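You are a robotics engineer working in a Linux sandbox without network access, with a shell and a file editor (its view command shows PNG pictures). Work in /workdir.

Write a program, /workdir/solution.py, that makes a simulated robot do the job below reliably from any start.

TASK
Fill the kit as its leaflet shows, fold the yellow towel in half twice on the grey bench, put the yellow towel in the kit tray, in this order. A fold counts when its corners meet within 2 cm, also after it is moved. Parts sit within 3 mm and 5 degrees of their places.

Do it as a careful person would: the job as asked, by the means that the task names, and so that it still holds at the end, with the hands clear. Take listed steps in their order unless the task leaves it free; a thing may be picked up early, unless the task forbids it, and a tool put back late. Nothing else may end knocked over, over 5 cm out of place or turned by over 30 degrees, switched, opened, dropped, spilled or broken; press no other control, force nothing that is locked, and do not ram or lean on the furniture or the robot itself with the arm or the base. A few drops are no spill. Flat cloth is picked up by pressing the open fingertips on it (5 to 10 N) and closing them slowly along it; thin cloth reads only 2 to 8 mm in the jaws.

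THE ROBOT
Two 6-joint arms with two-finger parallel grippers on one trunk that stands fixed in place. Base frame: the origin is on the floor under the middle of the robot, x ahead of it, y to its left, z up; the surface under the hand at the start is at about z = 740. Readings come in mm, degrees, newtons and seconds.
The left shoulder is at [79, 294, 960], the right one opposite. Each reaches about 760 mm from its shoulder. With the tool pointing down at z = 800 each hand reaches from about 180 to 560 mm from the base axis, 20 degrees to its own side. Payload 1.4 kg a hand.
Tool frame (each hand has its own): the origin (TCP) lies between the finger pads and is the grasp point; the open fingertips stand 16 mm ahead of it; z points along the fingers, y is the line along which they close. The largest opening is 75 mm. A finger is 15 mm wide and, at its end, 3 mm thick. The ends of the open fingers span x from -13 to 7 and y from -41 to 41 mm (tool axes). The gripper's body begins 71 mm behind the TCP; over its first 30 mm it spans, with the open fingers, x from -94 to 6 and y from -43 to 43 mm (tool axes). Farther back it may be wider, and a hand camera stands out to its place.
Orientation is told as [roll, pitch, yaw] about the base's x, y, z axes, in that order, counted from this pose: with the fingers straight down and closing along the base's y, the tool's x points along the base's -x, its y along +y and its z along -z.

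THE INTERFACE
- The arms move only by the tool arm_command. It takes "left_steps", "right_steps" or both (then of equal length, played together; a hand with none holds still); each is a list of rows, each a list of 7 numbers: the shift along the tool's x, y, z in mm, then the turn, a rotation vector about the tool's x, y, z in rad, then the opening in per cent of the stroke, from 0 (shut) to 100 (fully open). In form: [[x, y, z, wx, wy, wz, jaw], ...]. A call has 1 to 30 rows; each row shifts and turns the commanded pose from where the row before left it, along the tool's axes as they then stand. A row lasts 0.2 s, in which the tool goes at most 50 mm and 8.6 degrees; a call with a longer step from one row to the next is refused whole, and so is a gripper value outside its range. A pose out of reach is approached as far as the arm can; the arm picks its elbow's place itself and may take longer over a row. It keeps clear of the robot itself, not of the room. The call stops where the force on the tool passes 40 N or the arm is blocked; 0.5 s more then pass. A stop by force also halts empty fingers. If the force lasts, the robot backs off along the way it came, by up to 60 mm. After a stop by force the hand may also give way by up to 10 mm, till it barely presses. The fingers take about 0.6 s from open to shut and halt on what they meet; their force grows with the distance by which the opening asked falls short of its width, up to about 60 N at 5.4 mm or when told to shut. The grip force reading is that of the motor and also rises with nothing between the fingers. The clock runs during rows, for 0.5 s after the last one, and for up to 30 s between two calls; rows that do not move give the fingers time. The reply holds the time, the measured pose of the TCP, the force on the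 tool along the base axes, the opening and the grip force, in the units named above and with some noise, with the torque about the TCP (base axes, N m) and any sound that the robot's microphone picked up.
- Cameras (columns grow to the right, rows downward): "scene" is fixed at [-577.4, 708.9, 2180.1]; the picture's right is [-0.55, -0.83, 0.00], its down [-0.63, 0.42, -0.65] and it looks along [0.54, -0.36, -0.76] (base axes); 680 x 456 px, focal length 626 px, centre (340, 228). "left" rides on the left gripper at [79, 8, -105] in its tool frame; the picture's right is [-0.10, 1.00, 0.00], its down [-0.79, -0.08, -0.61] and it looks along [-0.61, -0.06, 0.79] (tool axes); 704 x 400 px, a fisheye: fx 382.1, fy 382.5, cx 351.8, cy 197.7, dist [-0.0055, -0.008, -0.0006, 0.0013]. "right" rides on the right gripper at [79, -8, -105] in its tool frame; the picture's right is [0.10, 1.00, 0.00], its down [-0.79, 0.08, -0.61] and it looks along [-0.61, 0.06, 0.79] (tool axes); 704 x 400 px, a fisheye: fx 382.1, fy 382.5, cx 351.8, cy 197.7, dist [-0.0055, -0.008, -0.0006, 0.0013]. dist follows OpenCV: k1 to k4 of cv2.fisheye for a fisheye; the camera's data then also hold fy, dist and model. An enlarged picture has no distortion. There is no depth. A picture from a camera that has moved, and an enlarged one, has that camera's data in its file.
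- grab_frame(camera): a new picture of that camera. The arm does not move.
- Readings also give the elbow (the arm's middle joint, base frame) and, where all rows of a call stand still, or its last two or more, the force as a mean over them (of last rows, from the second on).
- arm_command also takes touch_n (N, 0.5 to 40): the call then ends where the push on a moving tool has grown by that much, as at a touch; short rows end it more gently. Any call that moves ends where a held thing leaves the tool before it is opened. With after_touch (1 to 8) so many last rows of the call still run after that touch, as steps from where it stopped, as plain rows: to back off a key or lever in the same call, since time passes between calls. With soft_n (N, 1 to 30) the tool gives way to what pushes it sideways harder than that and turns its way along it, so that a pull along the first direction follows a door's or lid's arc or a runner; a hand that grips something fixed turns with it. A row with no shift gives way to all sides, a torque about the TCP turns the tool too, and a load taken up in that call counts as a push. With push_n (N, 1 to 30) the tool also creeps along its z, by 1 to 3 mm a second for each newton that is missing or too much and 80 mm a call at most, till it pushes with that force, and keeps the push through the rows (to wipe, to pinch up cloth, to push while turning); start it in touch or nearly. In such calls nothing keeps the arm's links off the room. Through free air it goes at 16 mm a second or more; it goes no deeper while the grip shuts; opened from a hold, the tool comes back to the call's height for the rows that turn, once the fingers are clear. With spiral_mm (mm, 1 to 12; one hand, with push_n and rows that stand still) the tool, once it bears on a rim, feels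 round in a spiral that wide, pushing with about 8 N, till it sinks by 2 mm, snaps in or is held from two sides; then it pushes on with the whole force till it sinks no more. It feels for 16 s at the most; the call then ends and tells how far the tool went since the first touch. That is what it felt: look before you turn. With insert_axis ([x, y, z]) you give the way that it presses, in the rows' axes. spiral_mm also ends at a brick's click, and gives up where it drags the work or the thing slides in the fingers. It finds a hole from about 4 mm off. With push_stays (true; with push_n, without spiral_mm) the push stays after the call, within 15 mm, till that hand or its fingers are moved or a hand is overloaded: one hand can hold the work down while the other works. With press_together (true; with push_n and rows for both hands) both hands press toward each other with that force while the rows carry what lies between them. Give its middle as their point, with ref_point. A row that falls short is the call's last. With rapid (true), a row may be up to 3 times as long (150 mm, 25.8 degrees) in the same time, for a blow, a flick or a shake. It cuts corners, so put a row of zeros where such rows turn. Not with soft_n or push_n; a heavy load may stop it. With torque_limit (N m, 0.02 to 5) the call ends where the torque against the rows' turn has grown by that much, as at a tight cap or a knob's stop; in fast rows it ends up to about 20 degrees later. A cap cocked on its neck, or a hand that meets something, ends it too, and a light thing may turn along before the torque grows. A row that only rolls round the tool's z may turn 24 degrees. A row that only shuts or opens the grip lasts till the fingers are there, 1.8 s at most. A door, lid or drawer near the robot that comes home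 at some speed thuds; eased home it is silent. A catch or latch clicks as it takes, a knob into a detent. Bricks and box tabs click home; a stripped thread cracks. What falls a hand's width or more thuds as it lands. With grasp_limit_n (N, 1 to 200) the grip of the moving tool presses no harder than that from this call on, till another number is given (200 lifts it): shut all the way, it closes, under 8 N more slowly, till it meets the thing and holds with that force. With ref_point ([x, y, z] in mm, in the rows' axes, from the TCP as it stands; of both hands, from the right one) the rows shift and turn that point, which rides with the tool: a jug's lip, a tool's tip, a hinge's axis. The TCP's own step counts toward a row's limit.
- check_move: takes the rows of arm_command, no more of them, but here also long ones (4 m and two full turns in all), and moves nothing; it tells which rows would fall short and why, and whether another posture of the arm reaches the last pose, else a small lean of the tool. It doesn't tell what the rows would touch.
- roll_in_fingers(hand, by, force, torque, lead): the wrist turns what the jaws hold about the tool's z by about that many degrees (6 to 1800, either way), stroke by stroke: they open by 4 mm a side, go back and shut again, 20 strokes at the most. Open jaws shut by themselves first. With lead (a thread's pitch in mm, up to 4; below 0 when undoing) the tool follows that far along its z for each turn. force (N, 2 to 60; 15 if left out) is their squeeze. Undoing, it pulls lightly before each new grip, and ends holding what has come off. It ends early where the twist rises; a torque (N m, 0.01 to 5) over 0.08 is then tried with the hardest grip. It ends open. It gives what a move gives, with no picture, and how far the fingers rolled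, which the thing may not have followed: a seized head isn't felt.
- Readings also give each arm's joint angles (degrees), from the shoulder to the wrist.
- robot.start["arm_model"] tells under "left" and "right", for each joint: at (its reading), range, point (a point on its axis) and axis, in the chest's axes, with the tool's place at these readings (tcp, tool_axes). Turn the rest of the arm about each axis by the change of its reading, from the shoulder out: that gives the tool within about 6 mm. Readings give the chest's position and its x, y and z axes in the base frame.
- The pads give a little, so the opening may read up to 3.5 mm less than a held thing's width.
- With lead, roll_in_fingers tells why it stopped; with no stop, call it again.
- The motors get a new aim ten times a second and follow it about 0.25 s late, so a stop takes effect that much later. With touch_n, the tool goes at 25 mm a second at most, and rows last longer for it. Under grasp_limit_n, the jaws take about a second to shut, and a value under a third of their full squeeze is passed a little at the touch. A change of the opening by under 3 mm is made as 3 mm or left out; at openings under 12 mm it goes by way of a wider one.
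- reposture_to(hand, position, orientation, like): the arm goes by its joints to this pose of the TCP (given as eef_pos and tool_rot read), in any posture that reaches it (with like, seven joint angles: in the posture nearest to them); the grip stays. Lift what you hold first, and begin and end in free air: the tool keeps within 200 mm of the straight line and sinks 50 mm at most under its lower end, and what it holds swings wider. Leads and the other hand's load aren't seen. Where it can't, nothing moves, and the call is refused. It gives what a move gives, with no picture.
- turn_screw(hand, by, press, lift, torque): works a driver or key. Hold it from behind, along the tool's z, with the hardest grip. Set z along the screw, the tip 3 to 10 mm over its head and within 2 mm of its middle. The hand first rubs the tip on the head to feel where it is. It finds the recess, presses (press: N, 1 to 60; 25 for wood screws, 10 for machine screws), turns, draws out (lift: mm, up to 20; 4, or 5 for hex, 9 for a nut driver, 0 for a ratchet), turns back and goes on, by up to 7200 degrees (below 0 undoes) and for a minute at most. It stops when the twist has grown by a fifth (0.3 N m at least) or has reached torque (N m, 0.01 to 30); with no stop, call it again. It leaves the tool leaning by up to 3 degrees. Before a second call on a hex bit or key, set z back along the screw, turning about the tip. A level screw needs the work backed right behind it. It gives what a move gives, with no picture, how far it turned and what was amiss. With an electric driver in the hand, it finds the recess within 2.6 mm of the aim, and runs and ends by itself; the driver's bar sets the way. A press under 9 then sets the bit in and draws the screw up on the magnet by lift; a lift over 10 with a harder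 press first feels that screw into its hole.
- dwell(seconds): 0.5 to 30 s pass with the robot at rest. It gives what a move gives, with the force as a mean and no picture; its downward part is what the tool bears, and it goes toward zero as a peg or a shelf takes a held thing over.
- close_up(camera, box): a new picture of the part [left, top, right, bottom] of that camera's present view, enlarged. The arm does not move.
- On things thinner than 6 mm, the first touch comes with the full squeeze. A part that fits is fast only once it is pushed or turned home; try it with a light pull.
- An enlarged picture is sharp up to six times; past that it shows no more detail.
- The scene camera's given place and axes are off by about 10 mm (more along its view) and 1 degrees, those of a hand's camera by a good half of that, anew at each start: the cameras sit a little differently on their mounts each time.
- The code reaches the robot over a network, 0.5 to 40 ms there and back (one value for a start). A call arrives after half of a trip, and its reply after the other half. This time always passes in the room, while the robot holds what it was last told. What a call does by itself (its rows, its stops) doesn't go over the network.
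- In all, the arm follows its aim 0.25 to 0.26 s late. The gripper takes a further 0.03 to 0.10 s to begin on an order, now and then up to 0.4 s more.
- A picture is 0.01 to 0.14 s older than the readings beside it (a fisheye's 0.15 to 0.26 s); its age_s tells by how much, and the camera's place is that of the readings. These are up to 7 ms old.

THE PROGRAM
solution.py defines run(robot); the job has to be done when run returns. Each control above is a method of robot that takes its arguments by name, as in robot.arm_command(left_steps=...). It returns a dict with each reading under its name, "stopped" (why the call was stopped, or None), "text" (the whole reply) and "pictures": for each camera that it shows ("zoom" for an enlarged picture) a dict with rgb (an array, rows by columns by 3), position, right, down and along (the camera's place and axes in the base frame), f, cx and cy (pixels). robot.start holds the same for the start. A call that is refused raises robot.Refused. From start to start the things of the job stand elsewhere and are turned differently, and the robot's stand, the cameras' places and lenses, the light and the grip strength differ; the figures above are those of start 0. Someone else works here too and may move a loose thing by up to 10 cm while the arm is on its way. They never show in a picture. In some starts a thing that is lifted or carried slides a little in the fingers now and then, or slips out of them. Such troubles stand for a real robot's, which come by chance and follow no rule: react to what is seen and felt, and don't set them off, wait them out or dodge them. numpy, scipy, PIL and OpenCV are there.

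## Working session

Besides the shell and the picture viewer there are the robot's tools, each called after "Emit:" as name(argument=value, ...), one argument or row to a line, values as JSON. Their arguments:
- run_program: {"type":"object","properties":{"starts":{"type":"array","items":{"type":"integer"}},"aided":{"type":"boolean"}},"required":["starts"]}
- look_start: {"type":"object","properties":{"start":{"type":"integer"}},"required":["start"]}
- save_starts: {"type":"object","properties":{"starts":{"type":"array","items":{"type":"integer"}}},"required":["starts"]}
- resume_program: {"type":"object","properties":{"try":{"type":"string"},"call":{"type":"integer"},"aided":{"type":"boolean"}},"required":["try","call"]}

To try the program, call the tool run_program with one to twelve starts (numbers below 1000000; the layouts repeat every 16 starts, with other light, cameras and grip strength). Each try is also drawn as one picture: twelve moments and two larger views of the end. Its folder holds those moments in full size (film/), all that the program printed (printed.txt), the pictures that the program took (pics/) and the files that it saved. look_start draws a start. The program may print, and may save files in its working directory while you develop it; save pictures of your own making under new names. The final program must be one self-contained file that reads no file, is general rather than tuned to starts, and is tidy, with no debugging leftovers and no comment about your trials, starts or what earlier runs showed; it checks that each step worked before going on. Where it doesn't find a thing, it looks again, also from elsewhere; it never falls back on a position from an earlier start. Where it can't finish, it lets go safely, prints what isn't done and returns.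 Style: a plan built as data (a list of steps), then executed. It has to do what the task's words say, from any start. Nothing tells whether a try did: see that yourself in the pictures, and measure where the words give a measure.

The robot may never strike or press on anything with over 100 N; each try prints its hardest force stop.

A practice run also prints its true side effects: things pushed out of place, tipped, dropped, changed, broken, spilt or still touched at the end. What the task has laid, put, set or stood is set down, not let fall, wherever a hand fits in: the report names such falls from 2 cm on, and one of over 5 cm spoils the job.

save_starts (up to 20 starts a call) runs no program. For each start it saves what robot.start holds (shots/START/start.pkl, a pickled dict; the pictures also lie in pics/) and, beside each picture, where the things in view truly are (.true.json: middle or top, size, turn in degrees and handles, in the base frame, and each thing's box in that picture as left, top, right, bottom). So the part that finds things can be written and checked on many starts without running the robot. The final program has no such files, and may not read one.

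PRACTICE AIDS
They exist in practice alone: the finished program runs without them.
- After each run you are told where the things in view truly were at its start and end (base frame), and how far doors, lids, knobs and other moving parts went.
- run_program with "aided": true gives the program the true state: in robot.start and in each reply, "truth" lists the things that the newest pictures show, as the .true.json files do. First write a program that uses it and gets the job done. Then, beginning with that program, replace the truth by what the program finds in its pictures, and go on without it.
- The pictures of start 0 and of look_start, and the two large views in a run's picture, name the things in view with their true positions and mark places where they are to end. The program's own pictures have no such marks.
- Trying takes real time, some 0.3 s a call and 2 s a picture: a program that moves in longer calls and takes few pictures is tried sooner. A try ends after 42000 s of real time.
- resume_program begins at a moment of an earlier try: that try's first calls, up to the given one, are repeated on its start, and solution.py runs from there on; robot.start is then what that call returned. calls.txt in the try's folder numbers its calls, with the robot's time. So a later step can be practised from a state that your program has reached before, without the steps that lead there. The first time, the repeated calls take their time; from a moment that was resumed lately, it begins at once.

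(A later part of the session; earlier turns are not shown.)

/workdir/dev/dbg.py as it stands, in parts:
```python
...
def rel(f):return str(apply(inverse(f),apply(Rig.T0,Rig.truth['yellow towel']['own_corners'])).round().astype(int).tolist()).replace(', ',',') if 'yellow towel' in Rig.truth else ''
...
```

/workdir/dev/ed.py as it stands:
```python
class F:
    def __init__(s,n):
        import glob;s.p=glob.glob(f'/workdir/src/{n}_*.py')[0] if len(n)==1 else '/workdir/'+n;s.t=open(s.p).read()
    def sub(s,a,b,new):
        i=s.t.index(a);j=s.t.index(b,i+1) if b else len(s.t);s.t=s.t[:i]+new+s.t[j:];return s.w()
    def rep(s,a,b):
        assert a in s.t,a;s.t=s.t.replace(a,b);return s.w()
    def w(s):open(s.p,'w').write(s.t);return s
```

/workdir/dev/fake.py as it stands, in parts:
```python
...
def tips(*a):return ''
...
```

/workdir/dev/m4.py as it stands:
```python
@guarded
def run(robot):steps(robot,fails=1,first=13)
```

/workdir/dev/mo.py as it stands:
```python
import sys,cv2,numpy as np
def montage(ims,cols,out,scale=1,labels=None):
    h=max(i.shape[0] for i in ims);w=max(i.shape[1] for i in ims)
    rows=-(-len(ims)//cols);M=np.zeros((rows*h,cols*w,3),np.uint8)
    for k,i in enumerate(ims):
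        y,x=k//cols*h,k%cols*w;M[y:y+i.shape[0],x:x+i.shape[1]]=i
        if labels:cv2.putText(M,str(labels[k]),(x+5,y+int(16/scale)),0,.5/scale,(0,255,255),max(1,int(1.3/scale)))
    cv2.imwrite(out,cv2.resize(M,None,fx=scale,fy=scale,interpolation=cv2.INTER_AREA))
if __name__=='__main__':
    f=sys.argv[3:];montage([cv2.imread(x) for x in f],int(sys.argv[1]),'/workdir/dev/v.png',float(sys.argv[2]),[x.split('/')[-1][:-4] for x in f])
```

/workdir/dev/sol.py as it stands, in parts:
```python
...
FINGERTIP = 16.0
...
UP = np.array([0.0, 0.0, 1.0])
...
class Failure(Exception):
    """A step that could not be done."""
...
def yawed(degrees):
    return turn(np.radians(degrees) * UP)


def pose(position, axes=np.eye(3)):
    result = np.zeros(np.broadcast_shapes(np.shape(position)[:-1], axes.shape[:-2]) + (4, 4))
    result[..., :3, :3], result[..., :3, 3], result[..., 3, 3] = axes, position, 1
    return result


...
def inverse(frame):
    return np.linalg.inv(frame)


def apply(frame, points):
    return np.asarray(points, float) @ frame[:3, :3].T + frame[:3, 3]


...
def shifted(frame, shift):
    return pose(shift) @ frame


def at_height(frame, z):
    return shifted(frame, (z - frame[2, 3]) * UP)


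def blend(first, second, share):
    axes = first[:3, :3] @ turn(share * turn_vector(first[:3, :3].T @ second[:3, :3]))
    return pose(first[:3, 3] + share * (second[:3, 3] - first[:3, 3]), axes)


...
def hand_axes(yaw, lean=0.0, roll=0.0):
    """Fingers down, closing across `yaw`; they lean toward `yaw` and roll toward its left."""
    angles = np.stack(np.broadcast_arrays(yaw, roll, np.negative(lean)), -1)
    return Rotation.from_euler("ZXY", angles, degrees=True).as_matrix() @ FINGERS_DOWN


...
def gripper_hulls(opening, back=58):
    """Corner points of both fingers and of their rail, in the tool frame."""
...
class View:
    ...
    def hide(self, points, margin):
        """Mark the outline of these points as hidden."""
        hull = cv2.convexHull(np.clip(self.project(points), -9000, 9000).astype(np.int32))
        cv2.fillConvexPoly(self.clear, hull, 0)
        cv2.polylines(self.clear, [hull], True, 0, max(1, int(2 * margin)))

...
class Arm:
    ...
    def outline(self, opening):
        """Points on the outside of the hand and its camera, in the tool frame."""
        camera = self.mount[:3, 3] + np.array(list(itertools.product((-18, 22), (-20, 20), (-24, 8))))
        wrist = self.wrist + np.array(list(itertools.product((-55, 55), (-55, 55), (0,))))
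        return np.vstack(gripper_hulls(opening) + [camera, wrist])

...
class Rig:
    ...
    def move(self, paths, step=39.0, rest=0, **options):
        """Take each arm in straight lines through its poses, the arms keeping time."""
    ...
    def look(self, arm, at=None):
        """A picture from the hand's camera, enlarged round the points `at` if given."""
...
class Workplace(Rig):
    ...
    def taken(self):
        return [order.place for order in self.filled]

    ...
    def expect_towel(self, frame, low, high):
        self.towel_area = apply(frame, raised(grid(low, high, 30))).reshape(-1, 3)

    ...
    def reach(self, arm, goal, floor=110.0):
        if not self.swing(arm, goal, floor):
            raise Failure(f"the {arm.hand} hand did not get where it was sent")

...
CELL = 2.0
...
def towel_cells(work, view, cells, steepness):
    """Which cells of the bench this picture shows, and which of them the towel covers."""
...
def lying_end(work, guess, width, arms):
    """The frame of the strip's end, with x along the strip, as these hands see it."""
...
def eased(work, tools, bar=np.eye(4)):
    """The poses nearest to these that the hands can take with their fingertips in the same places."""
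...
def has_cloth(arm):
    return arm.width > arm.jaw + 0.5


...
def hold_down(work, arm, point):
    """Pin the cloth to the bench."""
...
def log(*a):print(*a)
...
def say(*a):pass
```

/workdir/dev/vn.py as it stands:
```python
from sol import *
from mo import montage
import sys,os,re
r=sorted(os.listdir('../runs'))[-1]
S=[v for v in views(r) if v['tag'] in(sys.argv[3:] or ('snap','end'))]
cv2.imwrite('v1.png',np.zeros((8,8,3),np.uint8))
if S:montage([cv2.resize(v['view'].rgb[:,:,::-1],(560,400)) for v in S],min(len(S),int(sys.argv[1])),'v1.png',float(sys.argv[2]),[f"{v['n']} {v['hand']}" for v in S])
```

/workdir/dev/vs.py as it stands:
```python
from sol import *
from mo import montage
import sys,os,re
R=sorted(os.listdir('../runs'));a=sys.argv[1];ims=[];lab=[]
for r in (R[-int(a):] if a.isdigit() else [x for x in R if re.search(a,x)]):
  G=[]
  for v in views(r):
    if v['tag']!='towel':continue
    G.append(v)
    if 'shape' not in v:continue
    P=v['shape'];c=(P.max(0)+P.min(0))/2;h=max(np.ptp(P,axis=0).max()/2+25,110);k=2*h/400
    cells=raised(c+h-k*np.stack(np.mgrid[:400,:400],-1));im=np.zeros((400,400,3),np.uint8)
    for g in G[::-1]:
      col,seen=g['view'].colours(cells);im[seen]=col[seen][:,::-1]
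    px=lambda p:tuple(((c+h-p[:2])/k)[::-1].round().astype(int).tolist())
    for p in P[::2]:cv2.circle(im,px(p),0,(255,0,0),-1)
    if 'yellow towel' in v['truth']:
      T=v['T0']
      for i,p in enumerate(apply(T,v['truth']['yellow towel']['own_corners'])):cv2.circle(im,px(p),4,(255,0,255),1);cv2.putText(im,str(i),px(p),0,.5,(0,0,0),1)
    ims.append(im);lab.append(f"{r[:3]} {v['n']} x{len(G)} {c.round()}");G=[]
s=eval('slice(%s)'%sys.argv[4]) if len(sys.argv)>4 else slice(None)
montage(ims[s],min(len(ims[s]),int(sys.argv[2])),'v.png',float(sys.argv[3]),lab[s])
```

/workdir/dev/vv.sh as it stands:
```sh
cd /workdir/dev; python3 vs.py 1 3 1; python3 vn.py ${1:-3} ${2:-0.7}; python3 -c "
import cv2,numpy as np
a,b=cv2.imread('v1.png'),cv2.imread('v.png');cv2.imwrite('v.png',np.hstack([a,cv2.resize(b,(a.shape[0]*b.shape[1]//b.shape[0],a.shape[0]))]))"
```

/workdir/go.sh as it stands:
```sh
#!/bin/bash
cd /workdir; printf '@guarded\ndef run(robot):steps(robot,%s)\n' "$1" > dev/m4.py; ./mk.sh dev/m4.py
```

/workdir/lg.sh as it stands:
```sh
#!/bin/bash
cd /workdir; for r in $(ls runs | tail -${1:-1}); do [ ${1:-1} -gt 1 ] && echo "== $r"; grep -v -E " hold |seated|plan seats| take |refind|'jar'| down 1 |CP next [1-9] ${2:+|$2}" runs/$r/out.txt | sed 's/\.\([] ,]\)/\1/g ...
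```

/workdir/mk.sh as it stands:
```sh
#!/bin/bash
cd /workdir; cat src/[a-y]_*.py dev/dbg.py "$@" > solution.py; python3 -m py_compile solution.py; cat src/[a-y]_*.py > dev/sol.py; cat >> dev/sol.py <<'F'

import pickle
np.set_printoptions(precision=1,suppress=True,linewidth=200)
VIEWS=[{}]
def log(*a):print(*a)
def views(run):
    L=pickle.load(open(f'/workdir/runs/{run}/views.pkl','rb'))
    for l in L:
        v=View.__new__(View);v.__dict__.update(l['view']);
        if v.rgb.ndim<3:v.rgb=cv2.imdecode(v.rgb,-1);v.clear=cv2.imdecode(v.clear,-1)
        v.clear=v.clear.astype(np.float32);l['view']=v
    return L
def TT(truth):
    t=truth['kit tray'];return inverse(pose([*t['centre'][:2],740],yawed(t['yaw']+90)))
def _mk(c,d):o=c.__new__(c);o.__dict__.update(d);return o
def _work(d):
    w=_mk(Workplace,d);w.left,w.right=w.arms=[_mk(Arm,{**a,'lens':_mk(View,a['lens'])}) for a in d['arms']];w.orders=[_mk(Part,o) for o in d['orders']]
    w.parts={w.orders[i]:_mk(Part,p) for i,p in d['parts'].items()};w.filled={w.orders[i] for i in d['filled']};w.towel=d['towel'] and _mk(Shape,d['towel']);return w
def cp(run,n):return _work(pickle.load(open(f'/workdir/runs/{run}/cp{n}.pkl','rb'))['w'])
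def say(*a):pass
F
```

View /workdir/dev/v.png

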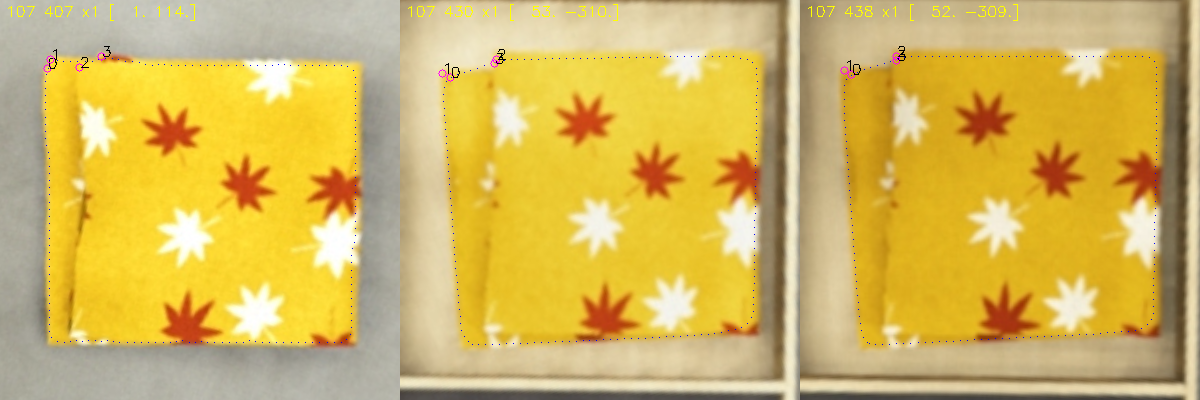

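```bash
cd /workdir/dev && python3 - <<'E'
from ed import F
g=F('g')
g.rep('''    for arm in work.arms:
        for middle in arm.balls''','''    for arm in work.arms:
        for hull in gripper_hulls(arm.width) + [arm.outline(0)[-12:-4]]:
            if apply(inverse(view.frame) @ arm.tool, hull)[:, 2].min() > 40:
                view.hide(apply(arm.tool, hull), 6)
        for middle in arm.balls''')
g.rep("def lying_end(work, guess, width, arms):","def lying_end(work, guess, width, views, level=2.0):").rep("as these hands see it","as these pictures show it").rep('''    for arm in arms:
        work.tag = 'snap'
        seen, cloth = towel_cells(work, work.look(arm), cells, 0.35)''','''    for view in views:
        seen, cloth = towel_cells(work, view, cells, 0.35)''').rep("width / 2 + 45], CELL), 2))","width / 2 + 45], CELL), level))")
i=F('i')
i.rep("lying_end(work, hem, width, work.arms)","lying_end(work, hem, width, map(work.look, work.arms))").rep("lying_end(work, end, width, work.arms)","lying_end(work, end, width, map(work.look, work.arms))")
i.sub("    taken = left.tool","    hold_down(",'''    taken = left.tool @ pose(FINGERTIP * UP)
    x, y, _ = apply(inverse(end), taken[:3, 3])
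    turned = end @ pose([depth - x + 22, y, 0], hand_axes(90, 8, -45))
    arc = [at_height(blend(taken, turned, share), z) @ pose(-FINGERTIP * UP)
           for share, z in ((0.02, 30), (0.15, 72), (0.35, 92), (0.55, 92), (0.75, 72), (0.9, 42), (1, 11))]
    work.move({left: [eased(work, {left: tool})[left] for tool in arc]}, 15, 2)
    say(work, 'over')
    work.expect_towel(end, [-30, -width / 2 - 30], [200, width / 2 + 30])
    work.towel_size, right.jaw = np.array([width, depth / 2]), 0
    work.reach(right, eased(work, {right: end @ pose([depth / 2 - 10, -40, 150], hand_axes(90, -14, 12))})[right])
    end = centre_crease(work, end, width, depth)
    pin = apply(end, [depth / 2 - 28, line, 0])
''')
i.rep("def fold_again",'''def centre_crease(work, end, width, depth):
    """Move the held end till the crease halves the strip; returns the frame of the end that lies on the bench."""
    for last_look in (False, False, False, True):
        if not has_cloth(work.left):
            raise Failure("the towel slipped from the fingers")
        work.tag = 'snap'
        views = [work.look(work.right)]
        hem = lying_end(work, end, width, views)
        crease = lying_end(work, hem @ pose([depth / 2, 0, 0], yawed(180)), width, views, 9)
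        near, far = apply(inverse(end), [hem[:3, 3], crease[:3, 3]])[:, 0]
        end, short = end @ pose([near, 0, 0]), 2 * (far - near) + CREASE_LOOP - depth
        log('short', short, tips(work, end)[0], work.left.width, rel(end))
        if abs(short) < 3 or last_look:
            return end
        work.move({work.left: [shifted(work.left.aim, -short * end[:3, 0])]}, step=6, rest=2)


def fold_again''')
i.sub("# So much cloth is drawn","def ahead","# The cloth that the loop of the second fold's crease takes up.\nCREASE_LOOP = 14.0\n\n\n")
E
cd ..; ./go.sh 'fails=1,first=13,last=15'
```

```text
(no output)
```

Emit:
resume_program(
  try="095_start0",
  call=375,
  aided=true,
)

```text
start 0: the program ran to its end; ended at 897 s after 39 calls; force stops 0; side effects: none; picture: runs/108_start0/film.png
truly, at the start (base frame, mm): red plum stamp middle [372.0, -189.0, 760.0], turned 6.0 degrees; blue wave stamp middle [398.0, -303.0, 760.0], turned 167.0 degrees; green pine stamp middle [606.0, -168.0, 760.0], turned 37.0 degrees; purple iris stamp middle [316.0, -292.0, 760.0], turned 147.0 degrees; red ink jar middle [464.0, -340.0, 760.0], turned 137.0 degrees; blue ink jar middle [444.0, -231.0, 760.0], turned 59.0 degrees; green ink jar middle [509.0, -223.0, 760.0], turned 87.0 degrees; yellow towel middle [476.0, 320.0, 761.0], its own corners [[503.0, 335.0, 741.0], [512.0, 238.0, 748.0], [498.0, 262.0, 789.0], [377.0, 364.0, 741.0]], 28% lying open; grey bench top [585.0, 180.0, 740.0], turned 90.0 degrees; kit tray top [499.0, -5.0, 745.0], turned 90.0 degrees; kit tray middle [445.0, -5.0, 753.0], turned -90.0 degrees
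truly, at the end (base frame, mm): red plum stamp middle [316.0, -224.0, 765.0], turned -91.0 degrees; blue wave stamp middle [315.0, -276.0, 765.0], turned -91.0 degrees; green pine stamp middle [314.0, -328.0, 765.0], turned -91.0 degrees; purple iris stamp middle [312.0, -380.0, 765.0], turned -91.0 degrees; red ink jar middle [367.0, -239.0, 765.0], turned -121.0 degrees; blue ink jar middle [366.0, -303.0, 765.0], turned 56.0 degrees; green ink jar middle [363.0, -367.0, 765.0], turned 115.0 degrees; yellow towel middle [447.0, 160.0, 745.0], its own corners [[521.0, 251.0, 743.0], [527.0, 248.0, 741.0], [521.0, 224.0, 749.0], [528.0, 194.0, 743.0]], 27% lying open; grey bench top [585.0, 180.0, 740.0], turned 90.0 degrees; kit tray top [504.0, -306.0, 745.0], turned 89.0 degrees; kit tray middle [450.0, -305.0, 753.0], turned -91.0 degrees; kit leaflet middle [786.0, 47.0, 873.0], turned -83.0 degrees
```

Emit:
resume_program(
  try="100_start0",
  call=377,
  aided=true,
)

```text
start 0: the program ran to its end; ended at 913 s after 40 calls; force stops 0; side effects: none; picture: runs/109_start0/film.png
truly, at the start (base frame, mm): red plum stamp middle [372.0, -189.0, 760.0], turned 6.0 degrees; blue wave stamp middle [398.0, -303.0, 760.0], turned 167.0 degrees; green pine stamp middle [606.0, -168.0, 760.0], turned 37.0 degrees; purple iris stamp middle [316.0, -292.0, 760.0], turned 147.0 degrees; red ink jar middle [464.0, -340.0, 760.0], turned 137.0 degrees; blue ink jar middle [444.0, -231.0, 760.0], turned 59.0 degrees; green ink jar middle [509.0, -223.0, 760.0], turned 87.0 degrees; yellow towel middle [476.0, 320.0, 761.0], its own corners [[503.0, 335.0, 741.0], [512.0, 238.0, 748.0], [498.0, 262.0, 789.0], [377.0, 364.0, 741.0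]], 28% lying open; grey bench top [585.0, 180.0, 740.0], turned 90.0 degrees; kit tray top [499.0, -5.0, 745.0], turned 90.0 degrees; kit tray middle [445.0, -5.0, 753.0], turned -90.0 degrees
truly, at the end (base frame, mm): red plum stamp middle [316.0, -224.0, 765.0], turned -91.0 degrees; blue wave stamp middle [315.0, -276.0, 765.0], turned -91.0 degrees; green pine stamp middle [314.0, -328.0, 765.0], turned -91.0 degrees; purple iris stamp middle [312.0, -380.0, 765.0], turned -91.0 degrees; red ink jar middle [367.0, -239.0, 765.0], turned -121.0 degrees; blue ink jar middle [366.0, -303.0, 765.0], turned 56.0 degrees; green ink jar middle [363.0, -367.0, 765.0], turned 115.0 degrees; yellow towel middle [426.0, 298.0, 744.0], its own corners [[499.0, 381.0, 743.0], [505.0, 381.0, 741.0], [493.0, 371.0, 749.0], [495.0, 375.0, 744.0]], 26% lying open; grey bench top [585.0, 180.0, 740.0], turned 90.0 degrees; kit tray top [504.0, -306.0, 745.0], turned 89.0 degrees; kit leaflet middle [786.0, 47.0, 873.0], turned -83.0 degrees; kit tray middle [450.0, -305.0, 753.0], turned -91.0 degrees
```

```bash
cd /workdir && ./lg.sh 2 "left the tool|risen|CP" 160; dev/vv.sh
```

```text
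== 108_start0
382: shut 6.7, 2 53.8, 207 [[75,185,3],[80,184,1],[65,-143,5],[64,-137,15]]
382: [[290, 13, 2], [757, -256, 207]] [[5,77,3],[6,82,1],[332,66,5],[326,65,15]]
384: over 3.8, 14 53.8, 207 [[75,186,4],[81,186,1],[65,82,10],[63,96,35]]
386: lying end [3.5 4.1 -5.2] 4143 0.26 0.01 [-74.7 192.8 0]
386: lying end [-3.1 -9.7 4] 5418 0.27 0.00 [74.4 13.2 0]
386: short 20.56 [67 15 14] 3.8 [[0,77,4],[0,83,1],[104,66,10],[90,65,35]]
388: lying end [-23.7 7.7 -4.9] 4681 0.40 0.02 [-71.1 216.2 0]
388: lying end [-5.3 -5.8 3] 4867 0.26 0.00 [74.5 34 0]
388: short 24.24 [69 16 14] 3.8 [[3,79,4],[4,85,1],[107,68,10],[93,66,35]]
390: lying end [-24.6 7.9 -4.9] 4967 0.38 0.02 [-71 240.8 0]
390: lying end [-4.6 -5.8 3.9] 4458 0.30 0.00 [75 60.6 0]
390: short 22.83 [69 16 14] 3.8 [[3,79,4],[4,85,1],[107,68,10],[93,66,35]]
392: lying end [-22.8 7.5 -5] 5047 0.37 0.02 [-71.4 263.8 0]
392: lying end [-5.5 -5.8 3.2] 4348 0.38 0.00 [74 81.3 0]
392: short 24.69 [70 15 14] 3.8 [[4,79,4],[5,84,1],[108,67,10],[93,65,35]]
400: stroked 0.0, 46 0.0, 2 [82,253,1] [[-5,1,2],[1,-53,2],[0,-35,6]] SPREAD 54
402: stroked 0.0, 46 0.0, 2 [81,254,1] [[-6,0,2],[1,-52,4],[-7,-31,9]] SPREAD 53
404: stroked 0.0, 46 0.0, 2 [82,254,1] [[-6,2,2],[1,-54,2],[-6,-25,8]] SPREAD 56
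413: shape 0.27 [0 170] -2 [155 175] 6 [4, 2, 0, 3] [82,253,1] [[-6,3,2],[1,-54,2],[-6,-24,8]] SPREAD 57
414: real time 184
== 109_start0
385: shut 2.8, 1 53.8, 210 [[59,286,3],[64,290,1],[41,-41,10],[45,-6,5]]
385: [[296, 12, 1], [857, -251, 210]] [[6,73,3],[2,78,1],[333,52,10],[298,57,5]]
387: over 2.8, 8 53.8, 210 [[60,287,3],[64,291,1],[32,235,42],[44,219,19]]
390: lying end [-0.2 3.5 -2.8] 3245 0.33 0.02 [-88.2 294.5 0]
390: lying end [-12.6 -13.6 3.3] 5129 0.42 0.01 [73.6 113.3 0]
390: short 40.14 [64 14 8] 2.8 [[5,74,3],[1,78,1],[57,46,42],[73,57,19]]
392: lying end [-39 -0.6 5.6] 4299 0.57 0.04 [-92.2 322.1 0]
392: lying end [-13 10.6 -4.4] 5271 0.43 0.02 [71.3 153.1 0]
392: short 40.26 [63 13 8] 2.8 [[10,74,3],[6,78,1],[56,46,41],[72,58,18]]
394: lying end [-30.1 3.7 -3.2] 4863 0.52 0.04 [-88.5 364.2 0]
394: lying end [-5.8 -18.9 3.2] 5041 0.40 0.02 [77.6 188.3 0]
394: short 27.13 [53 13 8] 2.8 [[5,75,3],[1,79,1],[46,46,41],[61,58,18]]
396: lying end [-23 6 -5.4] 5175 0.46 0.04 [-86.2 390.2 0]
396: lying end [-5 -17.1 6.3] 5150 0.42 0.02 [71.3 213.2 0]
396: short 25.63 [49 14 9] 2.8 [[4,75,3],[0,79,1],[42,47,42],[58,59,19]]
404: stroked 0.0, 42 0.0, 3 [65,383,1] [[-6,-1,2],[-10,-9,3],[-4,-17,10]] SPREAD 20
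406: stroked 0.0, 44 0.0, 3 [61,383,1] [[-6,0,2],[-10,-9,3],[-14,-13,13]] SPREAD 23
408: stroked 0.0, 41 0.0, 3 [60,386,1] [[-6,0,2],[-10,-6,3],[-12,-10,7]] SPREAD 17
416: shape 0.26 [-21 306] -1 [156 169] 3 [4, 3, 4, 3] [60,386,1] [[-6,0,2],[-10,-6,3],[-12,-10,8]] SPREAD 18
417: real time 233
```

View /workdir/dev/v.png

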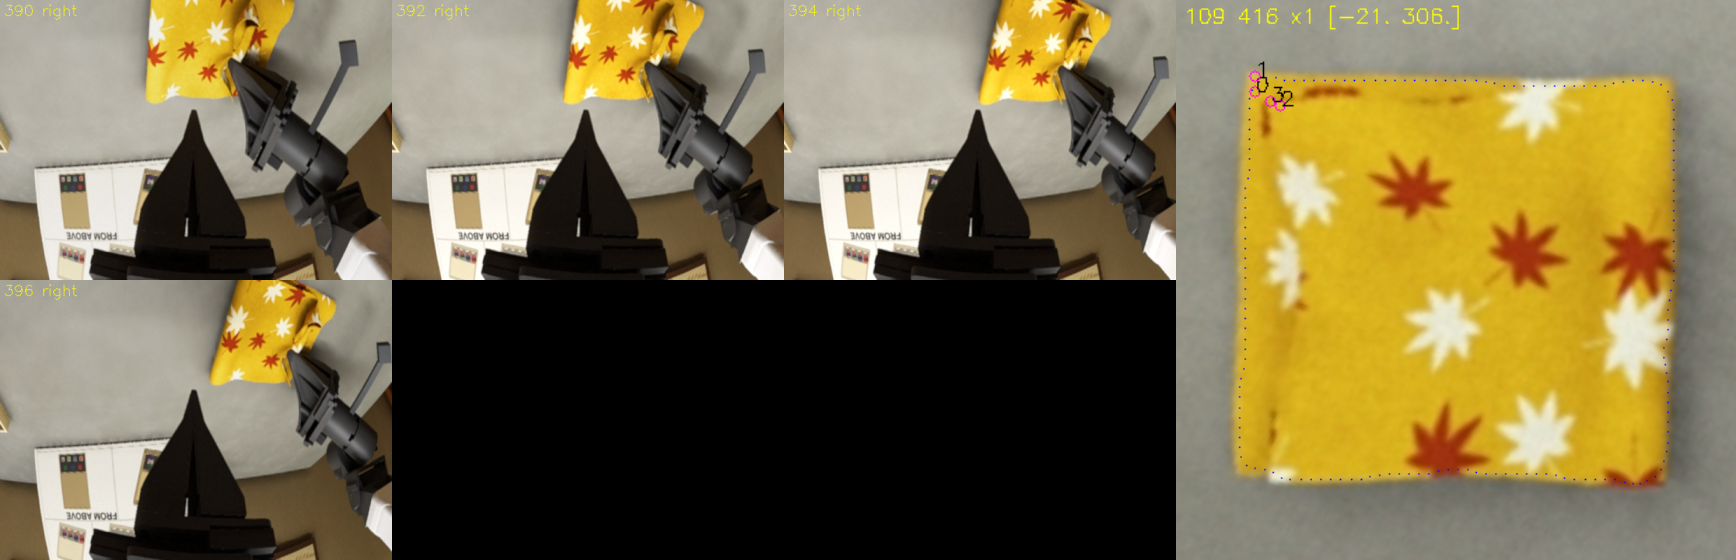

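```bash
cd /workdir/dev && python3 vs.py '^108' 1 1 && cat > t3.py <<'E'
from sol import *
ims=[]
for r,n in(('108_start0',386),('107_start0',385),('106_start0',388)):
    v=[v for v in views(r) if v['n']==n][0]['view'].rgb[:,:,::-1]
    ims.append(cv2.resize(v[:200,250:500],(500,400),interpolation=cv2.INTER_CUBIC))
cv2.imwrite('v.png',np.hstack(ims+[cv2.imread('v.png')]))
E
python3 t3.py
```

```text
(no output)
```

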